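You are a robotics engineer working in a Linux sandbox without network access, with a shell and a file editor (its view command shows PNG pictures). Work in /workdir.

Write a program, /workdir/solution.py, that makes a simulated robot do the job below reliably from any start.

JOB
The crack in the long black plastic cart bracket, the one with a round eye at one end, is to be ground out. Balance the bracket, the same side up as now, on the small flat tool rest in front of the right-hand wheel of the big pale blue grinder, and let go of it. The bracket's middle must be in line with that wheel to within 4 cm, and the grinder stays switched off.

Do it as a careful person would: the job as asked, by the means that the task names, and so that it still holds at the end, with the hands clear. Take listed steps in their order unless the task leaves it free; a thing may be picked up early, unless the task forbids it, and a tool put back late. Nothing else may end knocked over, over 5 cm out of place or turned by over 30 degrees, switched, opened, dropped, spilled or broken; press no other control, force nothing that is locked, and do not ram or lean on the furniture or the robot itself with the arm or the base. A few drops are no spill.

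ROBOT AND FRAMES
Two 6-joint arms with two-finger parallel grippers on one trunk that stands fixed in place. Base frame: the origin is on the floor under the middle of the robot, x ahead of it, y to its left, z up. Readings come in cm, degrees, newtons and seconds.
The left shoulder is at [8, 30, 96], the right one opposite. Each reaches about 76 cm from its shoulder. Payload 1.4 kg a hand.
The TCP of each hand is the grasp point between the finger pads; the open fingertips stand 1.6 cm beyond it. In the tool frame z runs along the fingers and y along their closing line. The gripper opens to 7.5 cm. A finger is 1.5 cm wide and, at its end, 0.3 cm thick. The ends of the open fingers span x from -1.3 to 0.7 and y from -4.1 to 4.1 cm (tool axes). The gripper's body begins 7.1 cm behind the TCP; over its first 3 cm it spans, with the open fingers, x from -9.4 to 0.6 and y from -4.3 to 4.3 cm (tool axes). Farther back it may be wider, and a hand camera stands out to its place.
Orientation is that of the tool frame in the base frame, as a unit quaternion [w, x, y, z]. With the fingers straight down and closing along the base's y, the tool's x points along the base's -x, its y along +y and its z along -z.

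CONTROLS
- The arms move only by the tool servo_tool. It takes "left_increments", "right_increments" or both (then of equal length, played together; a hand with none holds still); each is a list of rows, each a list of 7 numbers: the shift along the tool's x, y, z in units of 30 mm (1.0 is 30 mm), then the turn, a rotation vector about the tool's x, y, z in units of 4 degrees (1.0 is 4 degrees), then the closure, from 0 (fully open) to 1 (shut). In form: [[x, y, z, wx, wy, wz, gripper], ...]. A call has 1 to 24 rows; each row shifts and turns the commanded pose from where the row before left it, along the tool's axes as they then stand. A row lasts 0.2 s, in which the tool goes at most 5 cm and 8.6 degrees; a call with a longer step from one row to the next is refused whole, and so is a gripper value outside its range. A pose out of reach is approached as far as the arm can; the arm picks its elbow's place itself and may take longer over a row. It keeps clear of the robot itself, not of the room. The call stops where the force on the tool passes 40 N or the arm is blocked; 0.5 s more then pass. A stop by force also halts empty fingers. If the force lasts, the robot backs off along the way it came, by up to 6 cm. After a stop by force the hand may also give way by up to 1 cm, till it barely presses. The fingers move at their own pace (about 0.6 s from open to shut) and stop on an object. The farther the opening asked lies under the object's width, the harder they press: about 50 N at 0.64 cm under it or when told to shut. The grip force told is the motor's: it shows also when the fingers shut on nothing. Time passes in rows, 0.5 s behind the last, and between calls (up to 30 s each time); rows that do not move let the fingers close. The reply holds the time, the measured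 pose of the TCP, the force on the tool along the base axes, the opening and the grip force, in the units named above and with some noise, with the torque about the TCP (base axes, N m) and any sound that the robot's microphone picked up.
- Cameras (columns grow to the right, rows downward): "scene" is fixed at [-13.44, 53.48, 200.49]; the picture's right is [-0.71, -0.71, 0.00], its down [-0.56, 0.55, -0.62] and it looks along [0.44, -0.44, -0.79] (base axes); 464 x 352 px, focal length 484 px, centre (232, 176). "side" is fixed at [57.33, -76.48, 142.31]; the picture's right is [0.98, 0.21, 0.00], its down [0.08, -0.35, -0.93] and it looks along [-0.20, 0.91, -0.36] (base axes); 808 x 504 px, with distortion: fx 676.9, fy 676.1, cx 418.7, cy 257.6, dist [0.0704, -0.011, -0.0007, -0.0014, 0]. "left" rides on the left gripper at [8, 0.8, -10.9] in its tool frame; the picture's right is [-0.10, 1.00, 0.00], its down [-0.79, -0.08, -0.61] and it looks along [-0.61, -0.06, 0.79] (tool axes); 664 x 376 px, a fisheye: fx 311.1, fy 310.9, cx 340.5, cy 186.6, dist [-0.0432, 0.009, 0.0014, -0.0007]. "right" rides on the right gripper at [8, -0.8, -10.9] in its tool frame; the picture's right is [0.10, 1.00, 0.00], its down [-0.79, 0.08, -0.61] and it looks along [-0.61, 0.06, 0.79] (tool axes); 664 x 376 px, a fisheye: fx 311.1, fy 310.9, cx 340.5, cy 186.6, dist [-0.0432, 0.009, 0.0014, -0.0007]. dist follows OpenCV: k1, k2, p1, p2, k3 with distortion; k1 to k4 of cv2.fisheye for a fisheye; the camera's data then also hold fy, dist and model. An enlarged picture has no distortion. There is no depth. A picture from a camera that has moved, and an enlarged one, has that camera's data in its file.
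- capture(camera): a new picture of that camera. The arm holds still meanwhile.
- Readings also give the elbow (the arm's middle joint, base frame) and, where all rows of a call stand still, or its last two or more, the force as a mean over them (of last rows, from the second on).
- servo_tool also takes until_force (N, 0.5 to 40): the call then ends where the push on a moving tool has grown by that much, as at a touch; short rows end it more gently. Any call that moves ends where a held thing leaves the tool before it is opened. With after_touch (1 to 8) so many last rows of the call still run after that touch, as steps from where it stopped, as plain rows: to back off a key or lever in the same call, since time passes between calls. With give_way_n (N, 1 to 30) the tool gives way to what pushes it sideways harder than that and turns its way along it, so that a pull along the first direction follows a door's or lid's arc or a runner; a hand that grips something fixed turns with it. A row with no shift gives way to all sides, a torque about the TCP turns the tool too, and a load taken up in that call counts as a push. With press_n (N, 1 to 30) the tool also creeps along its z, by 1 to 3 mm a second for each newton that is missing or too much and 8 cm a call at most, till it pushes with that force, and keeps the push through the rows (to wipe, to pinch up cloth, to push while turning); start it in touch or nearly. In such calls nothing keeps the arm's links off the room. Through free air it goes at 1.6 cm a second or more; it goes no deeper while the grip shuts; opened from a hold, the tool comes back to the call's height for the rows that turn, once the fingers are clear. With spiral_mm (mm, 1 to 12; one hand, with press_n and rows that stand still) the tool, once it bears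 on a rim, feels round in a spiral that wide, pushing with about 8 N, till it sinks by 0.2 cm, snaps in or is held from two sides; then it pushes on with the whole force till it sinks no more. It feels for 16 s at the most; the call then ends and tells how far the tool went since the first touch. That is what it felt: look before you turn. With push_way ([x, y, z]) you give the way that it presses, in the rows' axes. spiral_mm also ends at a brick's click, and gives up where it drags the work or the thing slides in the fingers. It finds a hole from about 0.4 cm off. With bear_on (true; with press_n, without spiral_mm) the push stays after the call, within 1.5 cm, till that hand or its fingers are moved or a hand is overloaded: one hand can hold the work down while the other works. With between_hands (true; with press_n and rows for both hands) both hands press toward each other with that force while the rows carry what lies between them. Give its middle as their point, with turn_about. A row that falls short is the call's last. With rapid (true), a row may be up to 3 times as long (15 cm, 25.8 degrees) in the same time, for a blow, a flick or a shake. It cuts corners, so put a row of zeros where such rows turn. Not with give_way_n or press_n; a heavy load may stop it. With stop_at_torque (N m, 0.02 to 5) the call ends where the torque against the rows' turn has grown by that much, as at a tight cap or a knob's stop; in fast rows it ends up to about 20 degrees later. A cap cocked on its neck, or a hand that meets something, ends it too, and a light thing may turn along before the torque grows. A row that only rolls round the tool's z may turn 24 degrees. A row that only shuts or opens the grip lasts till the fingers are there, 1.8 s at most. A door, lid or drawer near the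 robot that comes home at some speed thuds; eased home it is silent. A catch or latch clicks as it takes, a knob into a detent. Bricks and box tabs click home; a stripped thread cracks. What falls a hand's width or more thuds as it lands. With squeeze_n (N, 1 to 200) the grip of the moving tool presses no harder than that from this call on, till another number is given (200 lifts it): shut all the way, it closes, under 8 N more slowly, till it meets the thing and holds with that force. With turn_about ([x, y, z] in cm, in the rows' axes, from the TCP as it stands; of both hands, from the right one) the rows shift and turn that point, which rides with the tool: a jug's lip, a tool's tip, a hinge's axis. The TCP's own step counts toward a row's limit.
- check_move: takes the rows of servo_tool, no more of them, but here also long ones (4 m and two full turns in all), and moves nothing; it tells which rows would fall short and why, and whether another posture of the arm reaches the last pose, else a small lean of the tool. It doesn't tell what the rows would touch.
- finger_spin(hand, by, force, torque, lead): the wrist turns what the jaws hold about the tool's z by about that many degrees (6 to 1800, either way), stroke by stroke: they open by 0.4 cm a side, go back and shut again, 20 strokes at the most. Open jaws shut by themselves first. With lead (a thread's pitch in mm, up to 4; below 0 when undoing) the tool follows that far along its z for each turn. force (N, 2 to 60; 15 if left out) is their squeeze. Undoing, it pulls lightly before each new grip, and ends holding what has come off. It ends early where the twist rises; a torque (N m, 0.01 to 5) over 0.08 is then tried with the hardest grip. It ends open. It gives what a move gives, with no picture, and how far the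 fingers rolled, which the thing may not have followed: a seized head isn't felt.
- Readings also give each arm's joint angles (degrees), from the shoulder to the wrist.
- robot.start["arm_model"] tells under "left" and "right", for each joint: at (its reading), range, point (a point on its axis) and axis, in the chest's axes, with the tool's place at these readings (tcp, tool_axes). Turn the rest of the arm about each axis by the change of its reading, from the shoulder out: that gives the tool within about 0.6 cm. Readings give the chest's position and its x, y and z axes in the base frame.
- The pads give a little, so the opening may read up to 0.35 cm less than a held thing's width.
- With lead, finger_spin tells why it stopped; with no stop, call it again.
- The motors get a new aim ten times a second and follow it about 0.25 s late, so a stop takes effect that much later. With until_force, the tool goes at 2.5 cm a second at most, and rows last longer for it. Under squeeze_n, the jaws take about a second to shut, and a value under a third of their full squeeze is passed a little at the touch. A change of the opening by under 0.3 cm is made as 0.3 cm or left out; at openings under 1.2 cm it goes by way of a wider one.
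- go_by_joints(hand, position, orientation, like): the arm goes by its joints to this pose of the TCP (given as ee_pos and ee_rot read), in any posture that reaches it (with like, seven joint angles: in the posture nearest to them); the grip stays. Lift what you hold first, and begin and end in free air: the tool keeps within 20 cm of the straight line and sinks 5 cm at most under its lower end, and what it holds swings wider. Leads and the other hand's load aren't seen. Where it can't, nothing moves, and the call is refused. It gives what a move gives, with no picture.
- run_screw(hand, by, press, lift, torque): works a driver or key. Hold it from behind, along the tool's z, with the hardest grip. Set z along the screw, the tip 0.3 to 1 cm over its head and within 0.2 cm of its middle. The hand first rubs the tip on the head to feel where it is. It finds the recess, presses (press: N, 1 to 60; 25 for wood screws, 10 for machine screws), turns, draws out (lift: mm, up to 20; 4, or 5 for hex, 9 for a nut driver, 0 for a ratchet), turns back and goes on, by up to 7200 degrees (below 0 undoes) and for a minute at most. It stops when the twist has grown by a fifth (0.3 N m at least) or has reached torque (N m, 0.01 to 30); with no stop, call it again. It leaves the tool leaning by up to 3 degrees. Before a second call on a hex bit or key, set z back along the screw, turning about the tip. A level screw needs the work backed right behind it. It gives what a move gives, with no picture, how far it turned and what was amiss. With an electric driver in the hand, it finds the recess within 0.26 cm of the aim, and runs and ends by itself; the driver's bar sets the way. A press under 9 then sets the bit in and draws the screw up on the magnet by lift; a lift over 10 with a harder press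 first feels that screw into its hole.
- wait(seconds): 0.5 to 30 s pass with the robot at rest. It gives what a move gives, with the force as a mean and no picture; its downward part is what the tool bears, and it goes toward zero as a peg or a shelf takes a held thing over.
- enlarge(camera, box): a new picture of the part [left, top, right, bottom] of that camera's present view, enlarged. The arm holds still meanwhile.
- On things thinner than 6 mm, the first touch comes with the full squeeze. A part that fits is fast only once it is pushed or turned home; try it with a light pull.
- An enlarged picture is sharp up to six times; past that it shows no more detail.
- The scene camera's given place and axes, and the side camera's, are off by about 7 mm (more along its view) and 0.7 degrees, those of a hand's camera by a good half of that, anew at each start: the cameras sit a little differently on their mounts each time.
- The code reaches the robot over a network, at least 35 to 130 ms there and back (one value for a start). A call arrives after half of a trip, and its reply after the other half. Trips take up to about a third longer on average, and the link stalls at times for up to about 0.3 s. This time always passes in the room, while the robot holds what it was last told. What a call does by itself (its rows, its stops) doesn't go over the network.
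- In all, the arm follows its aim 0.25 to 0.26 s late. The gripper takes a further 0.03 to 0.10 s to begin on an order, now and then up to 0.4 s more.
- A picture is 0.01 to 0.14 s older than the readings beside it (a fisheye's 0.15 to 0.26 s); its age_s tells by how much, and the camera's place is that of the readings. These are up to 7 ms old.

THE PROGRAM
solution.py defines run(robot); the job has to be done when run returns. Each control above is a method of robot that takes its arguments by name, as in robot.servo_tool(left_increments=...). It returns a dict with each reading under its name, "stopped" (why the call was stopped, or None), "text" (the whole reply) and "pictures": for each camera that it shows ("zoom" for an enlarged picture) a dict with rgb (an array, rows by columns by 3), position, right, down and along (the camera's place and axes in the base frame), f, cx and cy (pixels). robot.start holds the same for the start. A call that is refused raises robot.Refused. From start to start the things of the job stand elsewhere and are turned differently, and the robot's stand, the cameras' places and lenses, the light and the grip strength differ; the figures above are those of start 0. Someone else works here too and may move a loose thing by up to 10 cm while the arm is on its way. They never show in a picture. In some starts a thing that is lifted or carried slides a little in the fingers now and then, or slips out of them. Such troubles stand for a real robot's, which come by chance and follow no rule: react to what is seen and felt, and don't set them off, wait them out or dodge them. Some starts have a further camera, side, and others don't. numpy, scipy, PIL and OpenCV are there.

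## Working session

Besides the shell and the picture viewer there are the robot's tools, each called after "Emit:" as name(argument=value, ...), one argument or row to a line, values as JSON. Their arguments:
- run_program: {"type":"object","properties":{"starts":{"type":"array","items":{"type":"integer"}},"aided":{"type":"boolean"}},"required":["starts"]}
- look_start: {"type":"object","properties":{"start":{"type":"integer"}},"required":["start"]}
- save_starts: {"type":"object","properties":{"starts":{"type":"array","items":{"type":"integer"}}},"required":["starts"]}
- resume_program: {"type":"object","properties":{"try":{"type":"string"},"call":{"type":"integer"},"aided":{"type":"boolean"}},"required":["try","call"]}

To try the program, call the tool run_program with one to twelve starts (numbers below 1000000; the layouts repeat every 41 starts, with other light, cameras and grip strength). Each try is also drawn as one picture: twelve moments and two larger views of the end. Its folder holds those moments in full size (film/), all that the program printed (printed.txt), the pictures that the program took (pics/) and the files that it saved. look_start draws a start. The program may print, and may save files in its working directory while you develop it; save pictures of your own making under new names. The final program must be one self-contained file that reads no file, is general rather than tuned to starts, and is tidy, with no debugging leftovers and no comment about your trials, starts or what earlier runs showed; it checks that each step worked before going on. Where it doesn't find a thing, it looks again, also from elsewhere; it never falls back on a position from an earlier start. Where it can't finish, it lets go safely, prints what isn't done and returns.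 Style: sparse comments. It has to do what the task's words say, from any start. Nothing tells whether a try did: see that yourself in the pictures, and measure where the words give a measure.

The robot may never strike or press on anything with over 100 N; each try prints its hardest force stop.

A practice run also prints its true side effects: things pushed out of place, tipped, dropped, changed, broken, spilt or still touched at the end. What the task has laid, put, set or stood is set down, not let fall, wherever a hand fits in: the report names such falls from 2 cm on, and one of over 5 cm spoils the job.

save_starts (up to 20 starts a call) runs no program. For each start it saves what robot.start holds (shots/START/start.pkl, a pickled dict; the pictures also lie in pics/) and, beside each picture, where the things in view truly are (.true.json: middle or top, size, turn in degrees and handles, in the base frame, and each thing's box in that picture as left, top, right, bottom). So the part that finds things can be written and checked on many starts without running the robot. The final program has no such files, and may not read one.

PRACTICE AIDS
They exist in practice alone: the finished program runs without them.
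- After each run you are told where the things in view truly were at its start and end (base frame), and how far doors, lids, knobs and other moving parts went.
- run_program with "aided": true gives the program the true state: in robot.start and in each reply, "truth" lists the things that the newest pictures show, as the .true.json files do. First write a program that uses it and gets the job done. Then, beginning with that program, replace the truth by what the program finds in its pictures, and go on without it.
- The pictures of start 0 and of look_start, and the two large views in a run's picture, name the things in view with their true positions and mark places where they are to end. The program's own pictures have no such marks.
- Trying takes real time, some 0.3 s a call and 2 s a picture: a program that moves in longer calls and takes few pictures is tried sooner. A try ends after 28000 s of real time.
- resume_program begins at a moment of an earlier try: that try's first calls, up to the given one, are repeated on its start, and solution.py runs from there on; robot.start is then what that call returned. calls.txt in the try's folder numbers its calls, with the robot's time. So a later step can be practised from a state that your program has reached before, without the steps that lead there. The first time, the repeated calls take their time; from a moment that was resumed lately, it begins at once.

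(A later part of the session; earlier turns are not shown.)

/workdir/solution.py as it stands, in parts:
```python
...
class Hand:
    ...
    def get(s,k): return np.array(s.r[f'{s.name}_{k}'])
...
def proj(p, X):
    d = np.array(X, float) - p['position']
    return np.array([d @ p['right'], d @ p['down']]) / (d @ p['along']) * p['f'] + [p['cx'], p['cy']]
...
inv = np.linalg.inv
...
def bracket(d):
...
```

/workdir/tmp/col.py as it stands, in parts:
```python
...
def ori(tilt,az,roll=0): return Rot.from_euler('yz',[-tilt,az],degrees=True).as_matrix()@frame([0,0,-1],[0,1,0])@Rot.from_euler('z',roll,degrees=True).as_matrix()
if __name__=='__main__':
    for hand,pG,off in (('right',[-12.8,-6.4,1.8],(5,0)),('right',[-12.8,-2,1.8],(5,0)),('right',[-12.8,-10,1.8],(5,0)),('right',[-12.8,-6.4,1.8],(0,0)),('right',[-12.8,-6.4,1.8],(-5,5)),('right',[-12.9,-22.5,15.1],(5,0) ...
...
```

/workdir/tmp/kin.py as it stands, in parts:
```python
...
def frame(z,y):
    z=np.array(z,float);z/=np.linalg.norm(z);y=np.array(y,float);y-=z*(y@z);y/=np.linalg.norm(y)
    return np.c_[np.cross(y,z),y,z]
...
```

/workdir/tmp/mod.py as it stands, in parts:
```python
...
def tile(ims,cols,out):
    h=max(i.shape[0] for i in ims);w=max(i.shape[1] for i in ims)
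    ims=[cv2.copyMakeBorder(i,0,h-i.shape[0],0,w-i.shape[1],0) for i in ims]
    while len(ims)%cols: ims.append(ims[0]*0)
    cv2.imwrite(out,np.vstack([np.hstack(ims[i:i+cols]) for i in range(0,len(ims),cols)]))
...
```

```bash
mkdir -p /workdir/src; cd /workdir/src; cat > a_geom.py <<'E'
"""Balance the cracked cart bracket on the tool rest of the big grinder's right-hand wheel.

The bracket is pinched lengthwise by the top of its eye. Every move is steered by fitting
outline models of the grinder and the bracket to the hand camera's picture. Lengths are in cm.
The grinder's frame lies on the bench under the middle of its motor, x away from the robot.
The bracket's frame lies under the middle of its eye, x toward its tail.
"""
import cv2
import numpy as np
from numpy.linalg import inv, norm
from scipy.spatial import ConvexHull
from scipy.spatial.transform import Rotation as Rot

X, Y, Z = np.eye(3)


def pose(R=np.eye(3), t=(0, 0, 0)):
    T = np.zeros(np.shape(R)[:-2] + (4, 4))
    T[..., :3, :3], T[..., :3, 3], T[..., 3, 3] = R, t, 1
    return T


def nudge(x):
    """The pose, or poses, given by a shift and a rotation vector in degrees."""
    x = np.array(x, float)
    return pose(Rot.from_rotvec(x[..., 3:], degrees=True).as_matrix(), x[..., :3])


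def apply(T, P):
    return P @ np.swapaxes(T[..., :3, :3], -1, -2) + T[..., None, :3, 3]


def point(T, p):
    return T[:3, :3] @ p + T[:3, 3]


def unit(v):
    return v / np.maximum(norm(v, axis=-1, keepdims=True), 1e-9)


def heading(T):
    return np.degrees(np.arctan2(T[1, 0], T[0, 0]))


def aim(tilt, azimuth=0.0):
    """Tool axes with level jaws, the fingers raised by tilt from straight down."""
    return Rot.from_euler('yz', [180 - tilt, azimuth], degrees=True).as_matrix()


class Shape:
    """Edge samples to look for, and convex solids that can hide them."""

    def __init__(self):
        self.edges, self.rods, self.solids = [], [], []

    def line(self, a, b, n, tag=None):
        a, b = np.array(a, float), np.array(b, float)
        self.edges.append((np.linspace(a, b, 2 * n + 1)[1::2], np.tile(unit(b - a), (n, 1)), tag))

    def arc(self, centre, u, v, r, start, end, n, tag=None):
        a = np.radians(np.linspace(start, end, 2 * n + 1)[1::2, None])
        self.edges.append((centre + r * (np.cos(a) * u + np.sin(a) * v), np.cos(a) * v - np.sin(a) * u, tag))

    def rod(self, a, b, r, n, tag=None):
        self.rods.append((np.array(a, float), np.array(b, float), r, n, tag))

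    def solid(self, corners):
        self.solids.append(np.unique(ConvexHull(corners).equations.round(5), axis=0))

    def block(self, xs, ys, zs, T=np.eye(4)):
        self.solid(apply(T, np.array([[x, y, z] for x in xs for y in ys for z in zs], float)))

    def drum(self, a, b, r, far_r=None):
        turn = np.arange(24)[:, None] * np.pi / 12
        ring = np.cos(turn) * X + np.sin(turn) * np.cross(unit(b - a), X)
        self.solid(np.r_[a + r * ring, b + (far_r or r) * ring])

    def samples(self, eye):
        """Points and directions of all edges, with the rods' outlines as seen from eye."""
        found = list(self.edges)
        for a, b, r, n, tag in self.rods:
            along = unit(b - a)
            out = eye - a - along * ((eye - a) @ along)
            c = min(r / norm(out), 1.0)
            for side in (1, -1):
                rim = r * (c * unit(out) + side * np.sqrt(1 - c * c) * np.cross(along, unit(out)))
                found.append((np.linspace(a, b, 2 * n + 1)[1::2] + rim, np.tile(side * along, (n, 1)), tag))
        self.tags = np.concatenate([[e[2]] * len(e[0]) for e in found])
        return np.vstack([e[0] for e in found]), np.vstack([e[1] for e in found])

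    def hides(self, eye, P, margin):
        hidden = np.zeros(len(P), bool)
        for faces in self.solids:
            rate = (P - eye) @ faces[:, :3].T
            rate[np.abs(rate) < 1e-9] = 1e-9
            t = (margin - faces[:, :3] @ eye - faces[:, 3]) / rate
            hidden |= np.where(rate < 0, t, 0).max(1).clip(0) < np.where(rate > 0, t, 1).min(1).clip(None, 1)
        return hidden

E
cat > b_model.py <<'E'

BENCH_HEIGHT = 90.0
AXLE = 16.2 * Z
MOTOR_R, WHEEL_R, WHEEL_Y = 8.21, 10.0, -22.5
REST_X, REST_Y, REST_Z = (-14.78, -10.28), (-27.05, -18.0), 13.3
EYE_R, EYE_H = 2.4, 3.8
BAR_W, BAR_H, BAR_END = 1.48, 2.82, 17.8
MIDDLE, BALANCE = 7.7 * X, 6.5 * X
FINGERTIP = np.array([0.75, 0, 1.35])


def on_drum(angle, y, r=MOTOR_R):
    a = np.radians(angle)
    return AXLE + y * Y + r * (np.sin(a) * Z - np.cos(a) * X)


def grinder_shape():
    s = Shape()
    s.drum(AXLE - 10.5 * Y, AXLE + 10.5 * Y, MOTOR_R)
    s.rod(AXLE - 9.4 * Y, AXLE + 9.4 * Y, MOTOR_R, 12, 'motor')
    for k in (-1, 1):
        s.drum(AXLE + k * 10.5 * Y, AXLE + k * 20 * Y, 6.5, 4)
        s.drum(AXLE + (k * WHEEL_Y - 1.14) * Y, AXLE + (k * WHEEL_Y + 1.14) * Y, WHEEL_R)
        for side in (-1.14, 1.14):
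            s.arc(AXLE + (k * WHEEL_Y + side) * Y, -X, Z, WHEEL_R, -15, 35, 10, 'wheel')

    # label
    for a, b in ((-7.8, 8.6), (51.2, 64.2), (93.7, 99.3)):
        for angle in (a, b):
            s.line(on_drum(angle, -5.41), on_drum(angle, 5.78), 12, 'label%d' % angle)
        for y in (-5.41, 5.78):
            s.arc(AXLE + y * Y, -X, Z, MOTOR_R, a, b, 4, 'labelside')

    # foot plate, pedestal and switch
    s.block([-9.7, 9.7], [-10.92, 10.92], [0, 0.78])
    s.solid([[i * x, j * y, z] for i in (-1, 1) for j in (-1, 1) for x, y, z in ((7.95, 9.02, 0.78), (6.32, 7.31, 10))])
    s.block([-8.58, -6], [-3.93, -0.07], [2.21, 7.02])
    paddle = nudge([-8.6, -2, 4.7, 0, -25, 0])
    s.block([-2.42, 0], [-0.82, 0.82], [-0.31, 0.31], paddle)
    for k in (-1, 1):
        s.line([-9.7, -10.92, 0.39 + 0.39 * k], [-9.7, 10.92, 0.39 + 0.39 * k], 24, 'plate%d' % k)
        s.line([-9.7, 10.92 * k, 0], [0, 10.92 * k, 0], 8, 'plateside')
        s.line([-7.95, 9.02 * k, 0.78], [-6.32, 7.31 * k, 10], 10, 'ped')
        s.line([-8.58, -2 + 1.93 * k, 2.21], [-8.58, -2 + 1.93 * k, 7.02], 6, 'sw')
        s.line([-8.58, -3.93, 4.61 + 2.4 * k], [-8.58, -0.07, 4.61 + 2.4 * k], 5, 'sw')
        s.line(point(paddle, [-2.42, 0.82 * k, 0.31]), point(paddle, [-0.6, 0.82 * k, 0.31]), 4, 'paddle')
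        s.line(point(paddle, [-2.42, -0.82, 0.31 * k]), point(paddle, [-2.42, 0.82, 0.31 * k]), 3, 'paddle')

    # tool rests and spark deflector
    for xs, ys in ((REST_X, REST_Y), ((-14.56, -10.1), (18.05, 27.58))):
        zs = (REST_Z - 0.45, REST_Z)
        s.block(xs, ys, zs)
        for z in zs:
            for i in (0, 1):
                s.line([xs[i], ys[0], z], [xs[i], ys[1], z], 12, 'rest%d' % ys[0])
                s.line([xs[0], ys[i], z], [xs[1], ys[i], z], 6, 'rest%d' % ys[0])
    corners = [[x, WHEEL_Y + y, z] for x, y, z in ((-9.42, -2.48, 23.02), (-9.42, 2.48, 23.02), (-7.47, 2.48, 26.16), (-7.47, -2.48, 26.16))]
    for i in range(4):
        s.line(corners[i], corners[i - 1], 6, 'defl')

    # bench
    s.block([-15.7, 40], [-60, 60], [-3.57, -0.15])
    s.line([-15.7, -25, -3.57], [-15.7, 25, -3.57], 30, 'bench')
    return s


def bracket_shape():
    s = Shape()
    s.drum(0 * Z, EYE_H * Z, EYE_R)
    s.rod(0 * Z, EYE_H * Z, EYE_R, 8, 'eye')
    for z, r, n in ((0, EYE_R, 36), (EYE_H, EYE_R, 36), (EYE_H, 0.74, 12)):
        s.arc(z * Z, X, Y, r, 0, 360, n, 'ring%d%d' % (z, r))
    s.block([1.9, BAR_END], [-BAR_W, BAR_W], [0, BAR_H])
    for k in (-1, 1):
        s.line([BAR_END, k * BAR_W, 0], [BAR_END, k * BAR_W, BAR_H], 5, 'end')
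        for z in (0, BAR_H):
            s.line([2.5, k * BAR_W, z], [BAR_END, k * BAR_W, z], 25, 'bar%d' % z)
        s.block([2.4, 11], [0.95 * k, 1.25 * k], [BAR_H, 3.15])
        for y in (0.95, 1.25):
            s.line([2.5, k * y, 3.15], [11, k * y, 3.15], 10, 'rib')
    for z in (0, BAR_H):
        s.line([BAR_END, -BAR_W, z], [BAR_END, BAR_W, z], 5, 'end')
    return s


def gripper_shape(opening, outlined=False):
    """The fingers in the tool's frame: their outline, or else only what they hide."""
    s = Shape()
    for k in (-1, 1):
        y = k * opening / 2
        outer = [[0.77, y + k * t, z] for t, z in ((0.16, 1.23), (0.56, -1.1), (0.8, -1.8), (2.25, -5.3))]
        back = [[x, y, z] for x, z in ((-0.66, 1.4), (-1.63, 0.4), (-2.75, -1.4), (-3.65, -3))]
        if outlined:
            for path, counts in (([[0.77, y, 1.23]] + outer, (4, 10, 2, 10)), (back, (5, 6, 4))):
                for a, b, n in zip(path, path[1:], counts):
                    s.line(a, b, n)
        else:
            s.solid(outer + back + [[0.77, y, 1.23]] + [[x, y + k * t, -6.3] for x in (0.77, -6) for t in (0, 2.4)])
    if not outlined:
        s.block([-9.4, 1], [-6.5, 6.5], [-10, -6])
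    return s


GRINDER, BRACKET = grinder_shape(), bracket_shape()

E
cat > c_view.py <<'E'

class View:
    """A picture with its lens."""

    def __init__(self, picture):
        self.picture = picture
        self.pose = pose(np.c_[picture['right'], picture['down'], picture['along']], picture['position'])
        self.image = np.log(cv2.GaussianBlur(picture['rgb'].astype(np.float32), (0, 0), 0.8) + 20)
        self.fisheye = picture.get('model') == 'fisheye'

    def pixels(self, P):
        p = self.picture
        x, y, z = P[..., 0], P[..., 1], P[..., 2]
        if self.fisheye:
            r = np.maximum(np.hypot(x, y), 1e-9)
            a = np.arctan2(r, z)
            k = a * np.polyval([*p['dist'][::-1], 1], np.minimum(a * a, 2)) / r
        else:
            k = 1 / np.maximum(z, 1e-3)
            if 'dist' in p:
                k = k * np.polyval([p['dist'][1], p['dist'][0], 1], np.minimum((x * x + y * y) * k * k, 2))
        return np.stack([x * k * p['f'] + p['cx'] - 0.5, y * k * p.get('fy', p['f']) + p['cy'] - 0.5], -1)

    def inside(self, uv):
        p, (height, width) = self.picture, self.image.shape[:2]
        ok = (uv > 3).all(-1) & (uv < [width - 4, height - 4]).all(-1)
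        return ok & (norm(uv - [p['cx'], p['cy']], axis=-1) < p['f']) if self.fisheye else ok

    def at(self, uv, image=None):
        uv = uv.astype(np.float32)
        return cv2.remap(self.image if image is None else image, uv[..., 0], uv[..., 1], cv2.INTER_LINEAR, borderMode=cv2.BORDER_REPLICATE)

    def visible(self, shapes, poses, i):
        """The edge samples of shape i that no shape hides; poses are in the camera's frame."""
        P, along = shapes[i].samples(inv(poses[i])[:3, 3])
        seen = apply(poses[i], P)
        ok = self.inside(self.pixels(seen))
        for j, other in enumerate(shapes):
            back = inv(poses[j])
            ok[ok] = ~other.hides(back[:3, 3], apply(back, seen[ok]), -0.03 if j == i else 0.1)
        shapes[i].seen = ok
        return P[ok], along[ok]

    def across(self, P, ahead):
        uv = self.pixels(P)
        return uv, unit(self.pixels(ahead) - uv)[..., ::-1] * [1, -1]

    def edges_near(self, uv, normal, reach):
        """The strongest picture edges across each sample: their offsets in pixels and their weights."""
        s = np.arange(-reach - 1, reach + 1.1, 0.5)
        line = uv[:, None] + s[:, None] * normal[:, None]
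        along = normal[:, None, ::-1] * [1, -1]
        profile = np.mean([self.at(line + k * along) for k in range(-2, 3)], 0)
        slope = np.sqrt(np.mean((profile[:, 4:] - profile[:, :-4]) ** 2, -1)) / 2
        a, b, c = slope[:, :-2], slope[:, 1:-1], slope[:, 2:]
        peak = np.where((b > a) & (b >= c), b, 0)
        offset = s[3:-3] + 0.25 * (a - c) / np.minimum(a - 2 * b + c, -1e-9) * (peak > 0)
        best = np.argsort(-peak, 1)[:, :5]
        peak, offset = np.take_along_axis(peak, best, 1), np.take_along_axis(offset, best, 1)
        return offset, peak ** 2 / (peak ** 2 + 0.05 ** 2)

    def fit(self, shapes, place, sigma, start=None, spreads=(8, 5, 3, 2, 1.2, 1)):
        """Fit the parameters x of place(x), the shapes' poses, to the picture's edges.

        sigma is how far x may be from zero. Returns x and the share of each outline that was found.
        """
        sigma = np.array(sigma, float)
        x = np.zeros(len(sigma)) if start is None else np.array(start, float)
        used = [i for i, s in enumerate(shapes) if s.edges]
        for spread in spreads:
            seen = [self.visible(shapes, place(x), i) for i in used]
            owner = np.concatenate([np.full(len(P), i) for i, (P, _) in zip(used, seen)])
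            if len(owner) < 10:
                return x, np.zeros(len(used))

            def points(x, ahead=0.0):
                poses = place(x)
                return np.vstack([apply(poses[i], P + ahead * along) for i, (P, along) in zip(used, seen)])

            uv, normal = self.across(points(x), points(x, 0.05))
            offset, strength = self.edges_near(uv, normal, int(2.5 * spread + 1))
            J = np.stack([((self.pixels(points(x + 0.01 * e)) - uv) * normal).sum(1) / 0.01 for e in np.eye(len(x))], 1)
            first = x
            for _ in range(6):
                miss = offset - (J @ (x - first))[:, None]
                w = strength * np.exp(-0.5 * (miss / spread) ** 2)
                w /= w.sum(1, keepdims=True) + 0.15
                H = J.T @ (J * w.sum(1)[:, None]) / spread ** 2 + np.diag(sigma ** -2)
                x = x + np.linalg.solve(H, J.T @ (w * miss).sum(1) / spread ** 2 - x / sigma ** 2)
        return x, np.array([w[owner == i].sum() / max((owner == i).sum(), 30) for i in used])

E
cat > e_arm.py <<'E'

class Setback(Exception):
    pass


class Arm:
    """An arm with its camera. Its pose in the grinder's frame is the reading, corrected by the last picture."""

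    def __init__(self, robot, name):
        self.robot, self.name, self.reply = robot, name, robot.start
        self.side = 1 if name == 'left' else -1
        self.closure = 0.0
        self.base, self.fix = np.eye(4), np.eye(4)
        self.mount = None

    def read(self, what):
        return np.array(self.reply[f'{self.name}_{what}'], float)

    @property
    def reading(self):
        return pose(Rot.from_quat(np.roll(self.read('ee_rot'), -1)).as_matrix(), self.read('ee_pos'))

    @property
    def tool(self):
        T = self.base @ self.reading
        return pose(self.fix[:3, :3] @ T[:3, :3], T[:3, 3] + self.fix[:3, 3])

    def seen_at(self, tool):
        T = self.base @ self.reading
        self.fix = pose(tool[:3, :3] @ T[:3, :3].T, tool[:3, 3] - T[:3, 3])

    def rows(self, shift, turn, pace):
        """Rows for a straight shift and a turn, both in the tool's present axes."""
        n = int(max(1, np.ceil(norm(shift) / pace), np.ceil(norm(turn) / (2 * pace))))
        return [[*Rot.from_rotvec(-turn * i / n, degrees=True).apply(shift) / n / 3, *turn / n / 4, self.closure] for i in range(n)]

    def play(self, rows, **options):
        rows = np.array(rows, float).tolist()
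        for i in range(0, len(rows), 24):
            self.reply = self.robot.servo_tool(**{self.name + '_increments': rows[i:i + 24]}, **options)
            if self.reply['stopped']:
                raise Setback(f"the {self.name} arm was stopped: {self.reply['stopped']}")

    def way_to(self, target):
        axes = (self.base @ self.reading)[:3, :3]
        turn = Rot.from_matrix(self.tool[:3, :3].T @ target[:3, :3]).as_rotvec(degrees=True)
        return axes.T @ (target - self.tool)[:3, 3], turn

    def go(self, target, pace=2.5):
        self.play(self.rows(*self.way_to(target), pace) + [[0] * 6 + [self.closure]] * 2)

    def grip(self, closure, **options):
        self.closure = closure
        self.play([[0] * 6 + [closure]] * 5, **options)

    def park(self):
        step = inv(self.reading) @ pose(aim(20), [27, 30 * self.side, 100])
        self.play(self.rows(step[:3, 3], Rot.from_matrix(step[:3, :3]).as_rotvec(degrees=True), 2.5))

    def view(self):
        return View(self.robot.capture(camera=self.name)['pictures'][self.name])

    def calibrate(self):
        """Find how the camera sits on the hand from the outline of the open fingers."""
        view = View(self.robot.enlarge(camera=self.name, box=[160, 110, 520, 376])['pictures']['zoom'])
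        nominal = inv(view.pose) @ self.reading
        fingers = gripper_shape(self.read('opening'), outlined=True)
        x, found = view.fit([fingers], lambda x: [nudge(x) @ nominal], [0.25] * 3 + [0.3] * 3, spreads=(12, 8, 5, 3, 2, 1.2, 1))
        self.mount = nudge(x) @ nominal
        note('calib', x, found)

E
cat > f_job.py <<'E'

TILT = 72
LANE = -13.5
SPOT = -12.9
PINCH_OPENING = 0.15


class Job:
    def __init__(self, robot):
        self.robot = robot
        self.left, self.right = Arm(robot, 'left'), Arm(robot, 'right')
        self.bracket = None
        self.held = None

    def look(self, arm, tries=1):
        view = arm.view()
        shapes = [GRINDER, BRACKET, gripper_shape(arm.read('opening'))]
        grinder = arm.mount @ inv(arm.tool)

        def place(x):
            G = nudge(x[:6]) @ grinder
            if self.held is None:
                return G, G @ self.bracket @ nudge([x[6], x[7], 0, 0, 0, x[8]]), arm.mount
            return G, arm.mount @ self.held @ nudge(x[6:]), arm.mount

        sigma = np.array([0.5] * 3 + [1.5] * 3 + ([0.1, 0.1, 0.5] if self.held is None else [0.1] * 3 + [1] * 3))
        rng = np.random.default_rng(0)
        fits = [view.fit(shapes, place, sigma, spreads=(4, 3, 2, 1.2, 1))]
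        fits += [view.fit(shapes, place, sigma, rng.normal(size=len(sigma)) * sigma) for _ in range(tries)]
        x, found = max(fits, key=lambda f: 2 * f[1][0] + f[1][1])
        G, B, _ = place(x)
        arm.seen_at(inv(G) @ arm.mount)
        self.bracket = inv(G) @ B
        if self.held is not None:
            self.held = inv(arm.mount) @ B
        record(self, arm, view, place(x), found)

    def survey(self, arm):
        arm.park()
        arm.go(pose(aim(40, -20 * arm.side), [-31, -5 + 15 * arm.side, 19]))
        if arm.mount is None:
            arm.calibrate()
        self.look(arm, 14)

    def pinch_pose(self, beyond, height):
        """The hand astride the eye, its fingertips this far beyond the eye's middle and above its foot."""
        azimuth = (heading(self.bracket) + 180) % 180 - 90
        R = aim(TILT, azimuth)
        tip = self.bracket[:3, 3] + point(nudge([0, 0, 0, 0, 0, azimuth]), [beyond, 0, height])
        return pose(R, tip - R @ FINGERTIP)

    def tip(self, arm):
        """Where the fingertips are from the eye: along the bracket, beyond its middle line, above its foot."""
        along, across, height = point(inv(self.bracket) @ arm.tool, FINGERTIP)
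        return along, -across * np.sign(self.bracket[1, 0]), height

    def grasp(self, arm):
        arm.grip(PINCH_OPENING)
        for beyond, height in ((-14, 12), (-7, 7.5), (-2, 5.5)):
            arm.go(self.pinch_pose(beyond, height))
            self.look(arm, 4)
        arm.go(self.pinch_pose(0.1, 4.4), 1)
        low = 0
        for _ in range(16):
            self.look(arm)
            along, beyond, height = self.tip(arm)
            if height < BAR_H + 0.15 and abs(along) < 0.5 and -0.05 < beyond < 0.65:
                low += 1
                if low == 2:
                    break
            if abs(along) < 0.5 and -0.3 < beyond < 0.65:
                height = max(height - 0.35, BAR_H - 0.3)
            else:
                height = max(height, 3.4)
            arm.go(self.pinch_pose(0.2, height), 0.5)
        else:
            raise Setback('the fingers did not get down beside the eye')
        arm.grip(1, squeeze_n=15)
        arm.grip(1, squeeze_n=200)
        self.look(arm)
        if abs(arm.read('opening') - 2 * EYE_R) > 0.5:
            raise Setback('the fingers missed the eye')
        self.held = inv(arm.tool) @ self.bracket

    def bring(self, arm, x, y, z, near, pace=1.0, tries=4):
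        goal = nudge([x, y, z, 0, 0, 90 * np.sign(self.bracket[1, 0])])
        for _ in range(tries):
            arm.go(goal @ inv(self.held), pace)
            if arm.read('opening') < 4:
                raise Setback('the bracket slipped out of the fingers')
            self.look(arm, 3)
            if np.abs(self.bracket - goal)[:3, 3].max() < near:
                return

    def carry(self, arm):
        way = np.sign(self.bracket[1, 0])
        x, y, z = self.bracket[:3, 3]
        self.bring(arm, min(x, LANE), y, 0.8, 0.5, 0.5)
        y = -11 if way > 0 else 2.5
        self.bring(arm, LANE, y, 1.5, 0.7)
        self.bring(arm, LANE, y, REST_Z + 2, 0.6)
        y = WHEEL_Y - 7.1 * way
        self.bring(arm, LANE, y, REST_Z + 2, 1.0)
        self.bring(arm, SPOT, y, REST_Z + 1.0, 0.4, 0.5)
        for _ in range(8):
            gap = point(self.bracket, BALANCE)[2] - REST_Z
            self.bring(arm, SPOT, y, self.bracket[2, 3] - np.clip(gap + 0.1, 0.2, 0.5), 9, 0.5)
            if gap < 0.12:
                break
        for closure in (0.4, 0.33, 0.25, PINCH_OPENING):
            arm.grip(closure)
        self.held = None
        self.bracket = nudge([*self.bracket[:2, 3], REST_Z, 0, 0, heading(self.bracket)])
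        self.look(arm)
        for beyond, height in ((-0.3, 6), (-12, 7)):
            arm.go(self.pinch_pose(beyond, height), 1)
            self.look(arm, 3)
        arm.grip(0)
        arm.park()


def run(robot):
    job = Job(robot)
    G, job.bracket = cheat(robot)
    for arm in (job.left, job.right):
        arm.base = inv(G)
    job.survey(job.right)
    arm = job.right if job.bracket[1, 0] > 0 else job.left
    if arm is job.left:
        job.right.park()
        job.survey(arm)
    try:
        job.grasp(arm)
        job.carry(arm)
    except Setback as e:
        print(e)
        arm.view()
        return
    job.survey(job.right)
E
cat > z_dev.py <<'E'


import pickle
np.set_printoptions(precision=2, suppress=True, linewidth=250)
LOG = []
TRUTH = [None]
def note(*a):
    with open('notes.txt', 'a') as f: print(*a, file=f)
def true_frames(truth, G=None):
    T = {t['name']: t for t in truth or []}
    if G is None:
        off = np.array(T['backing pad']['centre']) - [58.5, -12.1, 91.2] if 'backing pad' in T else np.array(T['big grinder switch']['pivot']) - [58.4, 12.5, 94.7]
        G = pose(t=off + [67, 14.5, 90])
    b = T.get('cracked cart bracket')
    if b is None: return G, None, None
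    return G, inv(G) @ nudge([*b['centre'], 0, 0, b['yaw']]) @ pose(t=[-7.7, 0, -1.9]), b
def cheat(robot):
    G, B, _ = true_frames(robot.start['truth']); return G, B
_view = Arm.view
def _v(self):
    r = self.robot.capture(camera=self.name); TRUTH[0] = r.get('truth'); return View(r['pictures'][self.name])
Arm.view = _v
def record(job, arm, view, P, found, what=''):
    import inspect
    true = ''; B = None
    if TRUTH[0]:
        G, B, b = true_frames(TRUTH[0], true_frames(job.robot.start['truth'])[0])
        if b: true = f"TRUE {(b['centre'] - G[:3, 3])} {b['yaw']:.0f} {b['tilt']}"
    stack = [f.function for f in inspect.stack()[2:5]]
    LOG.append(dict(cam=arm.name, pic=view.picture, P=P, found=found, reading=arm.reading, mount=arm.mount, opening=float(arm.read('opening')), held=job.held, B=B, stack=stack, base=arm.base))
    with open('log.pkl', 'ab') as f: pickle.dump(LOG[-1], f)
    if job.bracket is None:
        note(len(LOG) - 1, arm.name[0], stack[0], found, what); return
    ax = job.bracket[:3, :3]
    note(len(LOG) - 1, arm.name[0], stack[0][:6], 't%.0f' % arm.reply['time_s'], found, 'tip', np.array(job.tip(arm)), 'mid', point(job.bracket, [7.7, 0, 1.9]), 'ypr %.0f %.0f %.0f' % (heading(job.bracket), np.degrees(ax[2, 0]), np.degrees(ax[2, 1])), 'o%.1f' % arm.read('opening'), true, what)
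E
cat a_geom.py b_model.py c_view.py e_arm.py f_job.py z_dev.py > ../solution.py; cd ..; python3 -c "
import solution as s, numpy as np
print(s.aim(0).round(2), s.aim(72,10).round(2))"
```

```text
[[-1.  0.  0.]
 [ 0.  1.  0.]
 [-0.  0. -1.]] [[-0.3  -0.17  0.94]
 [-0.05  0.98  0.17]
 [-0.95  0.   -0.31]]
```

Emit:
run_program(
  starts=[0,9],
  aided=true,
)

```text
start 0: the program ran to its end; ended at 97 s after 87 calls; force stops 0; side effects: none; picture: runs/011_start0/film.png
truly, at the start (base frame, cm): cracked cart bracket middle [54.6, 5.8, 91.9], turned -83.0 degrees; drill bit middle [54.8, -28.1, 90.2], turned 6.0 degrees; drill bit middle [55.0, -28.7, 90.2], turned 6.0 degrees; drill bit middle [55.1, -29.4, 90.2], turned 6.0 degrees; drill bit middle [55.2, -30.0, 90.2], turned 6.0 degrees; drill bit middle [55.3, -30.7, 90.2], turned 6.0 degrees; drill bit middle [55.4, -31.4, 90.2], turned 6.0 degrees; drill bit middle [55.6, -32.0, 90.2], turned 6.0 degrees; plastic offcut middle [61.0, -31.9, 90.2], turned -122.0 degrees; backing pad middle [58.5, -12.1, 91.2], turned -90.0 degrees; hex nut middle [66.1, -30.2, 90.9], turned 17.0 degrees; shallow tin middle [67.0, -29.4, 91.5], turned -90.0 degrees; tap wrench middle [63.7, -43.8, 91.9], turned -60.0 degrees; big grinder switch middle [57.3, 12.5, 94.2], turned to -25.0 degrees (shut -25.0, open 25.0); brass cap middle [72.4, -23.9, 90.4], turned -90.0 degrees; gusset plate middle [70.5, -14.0, 90.1], turned -50.0 degrees
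truly, at the end (base frame, cm): cracked cart bracket middle [54.3, -8.7, 105.3], turned -89.0 degrees; backing pad middle [58.5, -12.1, 91.2], turned -90.0 degrees; coarse grinding wheel middle [67.0, -8.0, 106.2], turned to 0.0 degrees (shut 0.0, open 360.0); big grinder switch middle [57.3, 12.5, 94.2], turned to -25.0 degrees (shut -25.0, open 25.0); big grinder right eye shield middle [66.1, -8.0, 119.9], turned to 160.0 degrees (shut -48.0, open 160.0); big grinder left eye shield middle [56.3, 37.0, 114.5], turned to -48.0 degrees (shut -48.0, open 160.0); drill bit middle [54.8, -28.1, 90.2], turned 6.0 degrees; drill bit middle [55.0, -28.7, 90.2], turned 6.0 degrees; drill bit middle [55.1, -29.4, 90.2], turned 6.0 degrees; drill bit middle [55.2, -30.0, 90.2], turned 6.0 degrees; drill bit middle [55.3, -30.7, 90.2], turned 6.0 degrees; drill bit middle [55.4, -31.4, 90.2], turned 6.0 degrees; drill bit middle [55.6, -32.0, 90.2], turned 6.0 degrees; gusset plate middle [70.5, -14.0, 90.1], turned -50.0 degrees; plastic offcut middle [61.0, -31.9, 90.2], turned -122.0 degrees; fine grinding wheel middle [67.0, 37.0, 106.2], turned to 0.0 degrees (shut 0.0, open 360.0)
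truly, parts that move: big grinder switch turns from -25 (shut) to 25 (open) degrees: -25 at the start, -25 to -25 on the way, -25 at the end; big grinder left eye shield turns from -48 (shut) to 160 (open) degrees: -48 at the start, -48 to -48 on the way, -48 at the end; fine grinding wheel turns from 0 (shut) to 360 (open) degrees: 0 at the start, 0 to 0 on the way, 0 at the end; coarse grinding wheel turns from 0 (shut) to 360 (open) degrees: 0 at the start, 0 to 0 on the way, 0 at the end; big grinder right eye shield turns from -48 (shut) to 160 (open) degrees: 160 at the start, 160 to 160 on the way, 160 at the end; small grinder right eye shield turns from -48 (shut) to 160 (open) degrees: 160 at the start, 160 to 160 on the way, 160 at the end; small grinding wheel turns from 0 (shut) to 360 (open) degrees: 0 at the start, 0 to 0 on the way, 0 at the end

start 9: the program ran to its end; ended at 39 s after 45 calls; force stops 0; side effects: none; picture: runs/011_start9/film.png
truly, at the start (base frame, cm): cracked cart bracket middle [55.3, 5.9, 91.9], turned 88.0 degrees; drill bit middle [54.8, -28.1, 90.2], turned 6.0 degrees; drill bit middle [55.0, -28.7, 90.2], turned 6.0 degrees; drill bit middle [55.1, -29.4, 90.2], turned 6.0 degrees; drill bit middle [55.2, -30.0, 90.2], turned 6.0 degrees; drill bit middle [55.3, -30.7, 90.2], turned 6.0 degrees; drill bit middle [55.4, -31.4, 90.2], turned 6.0 degrees; drill bit middle [55.6, -32.0, 90.2], turned 6.0 degrees; plastic offcut middle [61.0, -31.9, 90.2], turned -122.0 degrees; thread die middle [59.4, -43.5, 90.4], turned -90.0 degrees; backing pad middle [58.5, -12.1, 91.2], turned -90.0 degrees; hex nut middle [66.1, -30.2, 90.9], turned 17.0 degrees; shallow tin middle [67.0, -29.4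, 91.5], turned -90.0 degrees; tap wrench middle [63.7, -43.8, 91.9], turned -60.0 degrees; big grinder switch middle [57.3, 12.5, 94.2], turned to -25.0 degrees (shut -25.0, open 25.0); brass cap middle [72.4, -23.9, 90.4], turned -90.0 degrees
truly, at the end (base frame, cm): cracked cart bracket middle [55.3, 5.9, 91.9], turned 88.0 degrees; backing pad middle [58.5, -12.1, 91.2], turned -90.0 degrees; big grinder switch middle [57.3, 12.5, 94.2], turned to -25.0 degrees (shut -25.0, open 25.0); coarse grinding wheel middle [67.0, -8.0, 106.2], turned to 0.0 degrees (shut 0.0, open 360.0); gusset plate middle [70.5, -14.0, 90.1], turned -50.0 degrees; drill bit middle [54.8, -28.1, 90.2], turned 6.0 degrees; solder spool middle [75.2, -18.7, 91.5], turned -55.0 degrees; big grinder right eye shield middle [66.1, -8.0, 119.9], turned to 160.0 degrees (shut -48.0, open 160.0); drill bit middle [55.0, -28.7, 90.2], turned 6.0 degrees; drill bit middle [55.1, -29.4, 90.2], turned 6.0 degrees; drill bit middle [55.2, -30.0, 90.2], turned 6.0 degrees; brass cap middle [72.4, -23.9, 90.4], turned -90.0 degrees; drill bit middle [55.3, -30.7, 90.2], turned 6.0 degrees; hex nut middle [68.6, -27.9, 90.9], turned -165.0 degrees; drill bit middle [55.4, -31.4, 90.2], turned 6.0 degrees; drill bit middle [55.6, -32.0, 90.2], turned 6.0 degrees
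truly, parts that move: big grinder switch turns from -25 (shut) to 25 (open) degrees: -25 at the start, -25 to -25 on the way, -25 at the end; big grinder left eye shield turns from -48 (shut) to 160 (open) degrees: -48 at the start, -48 to -48 on the way, -48 at the end; coarse grinding wheel turns from 0 (shut) to 360 (open) degrees: 0 at the start, 0 to 0 on the way, 0 at the end; big grinder right eye shield turns from -48 (shut) to 160 (open) degrees: 160 at the start, 160 to 160 on the way, 160 at the end; fine grinding wheel turns from 0 (shut) to 360 (open) degrees: 0 at the start, 0 to 0 on the way, 0 at the end
the fingers did not get down beside the eye
```

```bash
cd /workdir/src; cat > show.py <<'E'
import sys,pickle,importlib.util,cv2,numpy as np
def module(files='a_geom b_model c_view'):
    g={}; exec('\n'.join(open(f'/workdir/src/{f}.py').read() for f in files.split()),g); return g
def load(d):
    L=[]
    with open(f'/workdir/runs/{d}/log.pkl','rb') as f:
        while True:
            try: L.append(pickle.load(f))
            except EOFError: return L
def draw(v,shapes,P,sc=1.0,flip=True,gamma=.7):
    im=cv2.resize((255*(v.picture['rgb'][...,::-1]/255)**gamma).astype('uint8'),None,fx=sc,fy=sc,interpolation=cv2.INTER_CUBIC)
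    for i,s in enumerate(shapes):
        if not s.edges: continue
        p,_=v.visible(shapes,P,i)
        for u in v.pixels(p@P[i][:3,:3].T+P[i][:3,3]): cv2.circle(im,tuple(np.int32(((u+.5)*sc-.5)*8)),7,[(0,255,0),(0,255,255)][i%2],-1,cv2.LINE_AA,3)
    return np.ascontiguousarray(im[::-1,::-1]) if flip else im
def tile(ims,cols,out='/workdir/tmp/a.png'):
    h=max(i.shape[0] for i in ims);w=max(i.shape[1] for i in ims)
    ims=[cv2.copyMakeBorder(i,0,h-i.shape[0],0,w-i.shape[1],0) for i in ims]
    while len(ims)%cols: ims.append(ims[0]*0)
    cv2.imwrite(out,np.vstack([np.hstack(ims[i:i+cols]) for i in range(0,len(ims),cols)]))
if __name__=='__main__':
    g=module(); ims=[]
    for a in sys.argv[3:]:
        d,ii=a.split(':'); L=load(d)
        for i in map(int,ii.split(',')):
            l=L[i]; S=[g['GRINDER'],g['BRACKET'],g['gripper_shape'](l['opening'])]
            if len(l['P'])==2: S.pop(1)
            im=draw(g['View'](l['pic']),S,l['P'],float(sys.argv[2]))
            cv2.putText(im,f'{d}:{i}',(3,12),0,0.4,(0,255,255),1); ims.append(im)
    tile(ims,int(sys.argv[1]))
E
cat ../runs/011_start0/notes.txt; cat ../runs/011_start9/notes.txt
```

```text
calib [-0.39  0.17 -0.73 -0.54  0.01  0.39] [0.83]
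0 r survey t5 [0.75 0.82] tip [ 16.3  -20.32  17.68] mid [-12.47  -8.7    1.9 ] ypr -83 0 0 o7.5 TRUE [-12.4  -8.7   1.9] -83 0 
calib [-0.29  0.05 -0.44  0.35  0.04 -0.24] [0.76]
1 l survey t12 [0.75 0.76] tip [-13.59 -16.5   17.33] mid [-12.5   -8.74   1.9 ] ypr -83 0 -0 o7.5 TRUE [-12.4  -8.7   1.9] -83 0 
2 l grasp t18 [0.69 0.76] tip [  0.2  -13.62  12.36] mid [-12.44  -8.72   1.9 ] ypr -83 0 -0 o6.4 TRUE [-12.4  -8.7   1.9] -83 0 
3 l grasp t20 [0.71 0.76] tip [ 0.   -7.34  7.11] mid [-12.4   -8.76   1.9 ] ypr -82 0 0 o6.4 TRUE [-12.4  -8.7   1.9] -83 0 
4 l grasp t22 [0.67 0.75] tip [ 0.1  -2.09  5.38] mid [-12.29  -8.82   1.9 ] ypr -82 0 -0 o6.4 TRUE [-12.4  -8.7   1.9] -83 0 
5 l grasp t24 [0.68 0.73] tip [-0.02  0.13  4.44] mid [-12.25  -8.77   1.9 ] ypr -82 -0 -0 o6.4 TRUE [-12.4  -8.7   1.9] -83 0 
6 l grasp t25 [0.67 0.7 ] tip [0.12 0.24 4.35] mid [-12.21  -8.76   1.9 ] ypr -82 -0 -0 o6.4 TRUE [-12.4  -8.7   1.9] -83 0 
7 l grasp t26 [0.65 0.73] tip [0.2  0.36 4.28] mid [-12.22  -8.74   1.9 ] ypr -82 -0 0 o6.4 TRUE [-12.4  -8.7   1.9] -83 0 
8 l grasp t28 [0.67 0.72] tip [0.01 0.27 3.9 ] mid [-12.25  -8.72   1.9 ] ypr -82 0 -0 o6.4 TRUE [-12.4  -8.7   1.9] -83 0 
9 l grasp t29 [0.68 0.74] tip [-0.02  0.17  3.74] mid [-12.27  -8.66   1.9 ] ypr -83 0 -0 o6.4 TRUE [-12.4  -8.7   1.9] -83 0 
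10 l grasp t30 [0.69 0.76] tip [-0.04  0.11  3.23] mid [-12.32  -8.76   1.9 ] ypr -83 0 -0 o6.4 TRUE [-12.4  -8.7   1.9] -83 0 
11 l grasp t32 [0.69 0.76] tip [0.07 0.1  2.86] mid [-12.41  -8.81   1.9 ] ypr -83 0 -0 o6.4 TRUE [-12.4  -8.7   1.9] -83 0 
12 l grasp t33 [0.65 0.71] tip [0.06 0.13 2.62] mid [-12.46  -8.86   1.9 ] ypr -83 0 -0 o6.4 TRUE [-12.4  -8.7   1.9] -83 0 
13 l grasp t37 [0.63 0.68] tip [0.01 0.16 2.58] mid [-12.5   -8.89   1.9 ] ypr -83 0 -0 o4.7 TRUE [-12.4  -8.7   1.9] -83 0 
14 l bring t40 [0.7  0.76] tip [0.01 0.34 2.64] mid [-13.36  -8.92   1.95] ypr -88 0 0 o4.7 TRUE [-13.2  -8.7   1.9] -89 1 
15 l bring t41 [0.75 0.71] tip [0.   0.34 2.62] mid [-13.58  -8.72   1.97] ypr -91 -1 1 o4.7 TRUE [-13.7  -8.7   2. ] -91 2 
16 l bring t43 [0.72 0.64] tip [-0.02  0.66  2.78] mid [-14.23  -8.65   1.89] ypr -91 -1 -2 o4.7 TRUE [-14.   -8.6   2.1] -90 4 
17 l bring t45 [0.73 0.63] tip [-0.05  0.79  2.82] mid [-14.01  -8.25   1.98] ypr -91 -1 -1 o4.7 TRUE [-13.7  -8.3   2.2] -89 4 
18 l bring t47 [0.71 0.68] tip [0.   0.41 2.73] mid [-12.94  -5.76   3.18] ypr -89 0 -3 o4.7 TRUE [-13.1  -5.8   3.2] -88 3 
19 l bring t51 [0.76 0.68] tip [-0.    0.28  2.6 ] mid [-14.19  -4.73  16.76] ypr -91 0 1 o4.7 TRUE [-14.4  -4.8  16.7] -90 1 
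20 l bring t56 [0.78 0.73] tip [-0.04  0.31  2.6 ] mid [-13.51 -22.55  18.71] ypr -90 -1 2 o4.7 TRUE [-13.5 -22.6  18.6] -89 2 
21 l bring t57 [0.79 0.71] tip [-0.07  0.38  2.6 ] mid [-13.42 -23.09  17.03] ypr -89 -1 -0 o4.7 TRUE [-13.5 -23.   17. ] -89 3 
22 l bring t59 [0.79 0.72] tip [-0.09  0.41  2.6 ] mid [-13.22 -23.81  16.74] ypr -90 1 0 o4.7 TRUE [-13.3 -23.7  16.7] -90 2 
23 l bring t61 [0.77 0.72] tip [0.06 0.41 2.61] mid [-12.78 -22.95  15.38] ypr -90 -0 0 o4.7 TRUE [-12.8 -23.   15.4] -90 3 
24 l bring t62 [0.79 0.69] tip [0.06 0.41 2.62] mid [-12.85 -22.89  15.93] ypr -90 -0 -0 o4.7 TRUE [-12.9 -22.9  15.9] -90 3 
25 l bring t64 [0.8 0.7] tip [0.07 0.42 2.61] mid [-12.78 -22.76  16.02] ypr -90 -0 -0 o4.7 TRUE [-12.8 -22.8  16. ] -90 3 
26 l bring t65 [0.76 0.65] tip [0.07 0.4  2.62] mid [-12.66 -23.13  15.75] ypr -90 0 1 o4.7 TRUE [-12.7 -23.2  15.8] -90 2 
27 l bring t67 [0.76 0.7 ] tip [0.07 0.42 2.62] mid [-12.82 -23.07  15.56] ypr -90 0 0 o4.7 TRUE [-12.8 -23.1  15.6] -89 3 
28 l bring t68 [0.75 0.75] tip [0.07 0.41 2.61] mid [-12.89 -23.04  15.46] ypr -90 0 0 o4.7 TRUE [-12.9 -23.1  15.4] -89 3 
29 l bring t70 [0.75 0.75] tip [0.07 0.4  2.61] mid [-12.87 -23.06  15.44] ypr -90 0 0 o4.7 TRUE [-12.9 -23.1  15.4] -89 3 
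30 l bring t71 [0.75 0.74] tip [0.06 0.4  2.61] mid [-12.87 -23.09  15.48] ypr -90 0 0 o4.7 TRUE [-12.9 -23.2  15.4] -89 3 
31 l bring t72 [0.75 0.74] tip [0.07 0.41 2.61] mid [-12.82 -23.11  15.45] ypr -90 0 1 o4.7 TRUE [-12.8 -23.2  15.4] -89 3 
32 l bring t74 [0.76 0.73] tip [0.07 0.41 2.61] mid [-12.7  -23.16  15.45] ypr -90 1 1 o4.7 TRUE [-12.7 -23.3  15.4] -89 2 
33 l carry t81 [0.76 0.7 ] tip [0.04 0.47 2.78] mid [-12.61 -23.21  15.2 ] ypr -89 -0 -0 o6.3 TRUE [-12.7 -23.2  15.3] -89 0 
34 l carry t83 [0.77 0.7 ] tip [0.53 0.04 5.26] mid [-12.72 -23.22  15.2 ] ypr -88 -0 -0 o6.3 TRUE [-12.7 -23.2  15.3] -89 0 
35 l carry t87 [0.74 0.75] tip [  0.06 -11.95   7.07] mid [-12.6  -23.36  15.2 ] ypr -88 0 0 o6.3 TRUE [-12.7 -23.2  15.3] -89 0 
36 r survey t97 [0.75 0.7 ] tip [  3.98 -18.66   3.66] mid [-12.56 -23.25  15.2 ] ypr -88 0 -0 o7.5 TRUE [-12.7 -23.2  15.3] -89 0 
calib [-0.    0.38 -0.01 -0.45  0.09  0.26] [0.81]
0 r survey t5 [0.73 0.76] tip [ -4.86 -19.07  17.01] mid [-11.8   -8.61   1.9 ] ypr 88 0 -0 o7.5 TRUE [-11.7  -8.6   1.9] 88 0 
1 r grasp t11 [0.75 0.7 ] tip [  0.18 -13.74  12.34] mid [-11.7   -8.54   1.9 ] ypr 88 0 0 o6.4 TRUE [-11.7  -8.6   1.9] 88 0 
2 r grasp t13 [0.75 0.73] tip [-0.06 -7.43  6.93] mid [-11.74  -8.46   1.9 ] ypr 87 -0 -0 o6.4 TRUE [-11.7  -8.6   1.9] 88 0 
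3 r grasp t15 [0.71 0.67] tip [ 0.02 -1.91  5.53] mid [-11.81  -8.43   1.9 ] ypr 87 -0 0 o6.4 TRUE [-11.7  -8.6   1.9] 88 0 
4 r grasp t17 [0.74 0.7 ] tip [ 0.29 -0.33  4.56] mid [-11.81  -8.56   1.9 ] ypr 87 -0 -0 o6.4 TRUE [-11.7  -8.6   1.9] 88 0 
5 r grasp t18 [0.74 0.7 ] tip [0.05 0.04 4.49] mid [-11.86  -8.55   1.9 ] ypr 87 -0 -0 o6.4 TRUE [-11.7  -8.6   1.9] 88 0 
6 r grasp t20 [0.74 0.7 ] tip [-0.    0.14  4.49] mid [-11.88  -8.5    1.9 ] ypr 87 -0 -0 o6.4 TRUE [-11.7  -8.6   1.9] 88 0 
7 r grasp t21 [0.75 0.68] tip [0.02 0.16 4.52] mid [-11.88  -8.49   1.9 ] ypr 86 -0 -0 o6.4 TRUE [-11.7  -8.6   1.9] 88 0 
8 r grasp t22 [0.75 0.67] tip [0.04 0.21 4.54] mid [-11.89  -8.47   1.9 ] ypr 86 -0 0 o6.4 TRUE [-11.7  -8.6   1.9] 88 0 
9 r grasp t24 [0.74 0.68] tip [0.02 0.27 4.54] mid [-11.89  -8.45   1.9 ] ypr 86 -0 -0 o6.4 TRUE [-11.7  -8.6   1.9] 88 0 
10 r grasp t25 [0.74 0.68] tip [0.14 0.13 4.53] mid [-11.92  -8.49   1.9 ] ypr 86 -0 -0 o6.4 TRUE [-11.7  -8.6   1.9] 88 0 
11 r grasp t26 [0.73 0.7 ] tip [0.19 0.06 4.53] mid [-11.92  -8.52   1.9 ] ypr 86 -0 -0 o6.4 TRUE [-11.7  -8.6   1.9] 88 0 
12 r grasp t28 [0.74 0.68] tip [0.06 0.13 4.48] mid [-11.94  -8.46   1.9 ] ypr 86 -0 -0 o6.4 TRUE [-11.7  -8.6   1.9] 88 0 
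13 r grasp t29 [0.74 0.69] tip [0.04 0.17 4.48] mid [-11.94  -8.44   1.9 ] ypr 86 -0 -0 o6.4 TRUE [-11.7  -8.6   1.9] 88 0 
14 r grasp t31 [0.72 0.68] tip [0.04 0.15 4.48] mid [-11.96  -8.44   1.9 ] ypr 86 -0 -0 o6.4 TRUE [-11.7  -8.6   1.9] 88 0 
15 r grasp t32 [0.72 0.68] tip [0.05 0.19 4.48] mid [-11.98  -8.44   1.9 ] ypr 86 -0 -0 o6.4 TRUE [-11.7  -8.6   1.9] 88 0 
16 r grasp t33 [0.72 0.66] tip [0.07 0.21 4.49] mid [-11.98  -8.46   1.9 ] ypr 86 -0 -0 o6.4 TRUE [-11.7  -8.6   1.9] 88 0 
17 r grasp t35 [0.73 0.7 ] tip [0.15 0.07 4.5 ] mid [-11.98  -8.53   1.9 ] ypr 86 -0 -0 o6.4 TRUE [-11.7  -8.6   1.9] 88 0 
18 r grasp t36 [0.74 0.69] tip [0.17 0.05 4.5 ] mid [-11.96  -8.55   1.9 ] ypr 86 -0 -0 o6.4 TRUE [-11.7  -8.6   1.9] 88 0 
19 r grasp t38 [0.74 0.69] tip [0.18 0.03 4.5 ] mid [-11.95  -8.56   1.9 ] ypr 86 -0 -0 o6.4 TRUE [-11.7  -8.6   1.9] 88 0 
```

```bash
cd /workdir/src; python3 show.py 3 0.8 011_start0:0,1,19,32,35,36; ls ../runs/011_start9/film; tail -12 ../runs/011_start9/calls.txt | cut -c1-200
```

```text
00_0s.png
01_5s.png
02_5s.png
03_11s.png
04_17s.png
05_22s.png
06_22s.png
07_28s.png
08_33s.png
09_39s.png
10_39s.png
11_39s.png
34 32.0 s servo_tool
35 32.1 s capture
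36 33.4 s servo_tool
37 33.5 s capture
38 34.7 s servo_tool
39 34.8 s capture
40 36.1 s servo_tool
41 36.2 s capture
42 37.7 s servo_tool
43 37.8 s capture
44 39.2 s servo_tool
45 39.3 s capture
```

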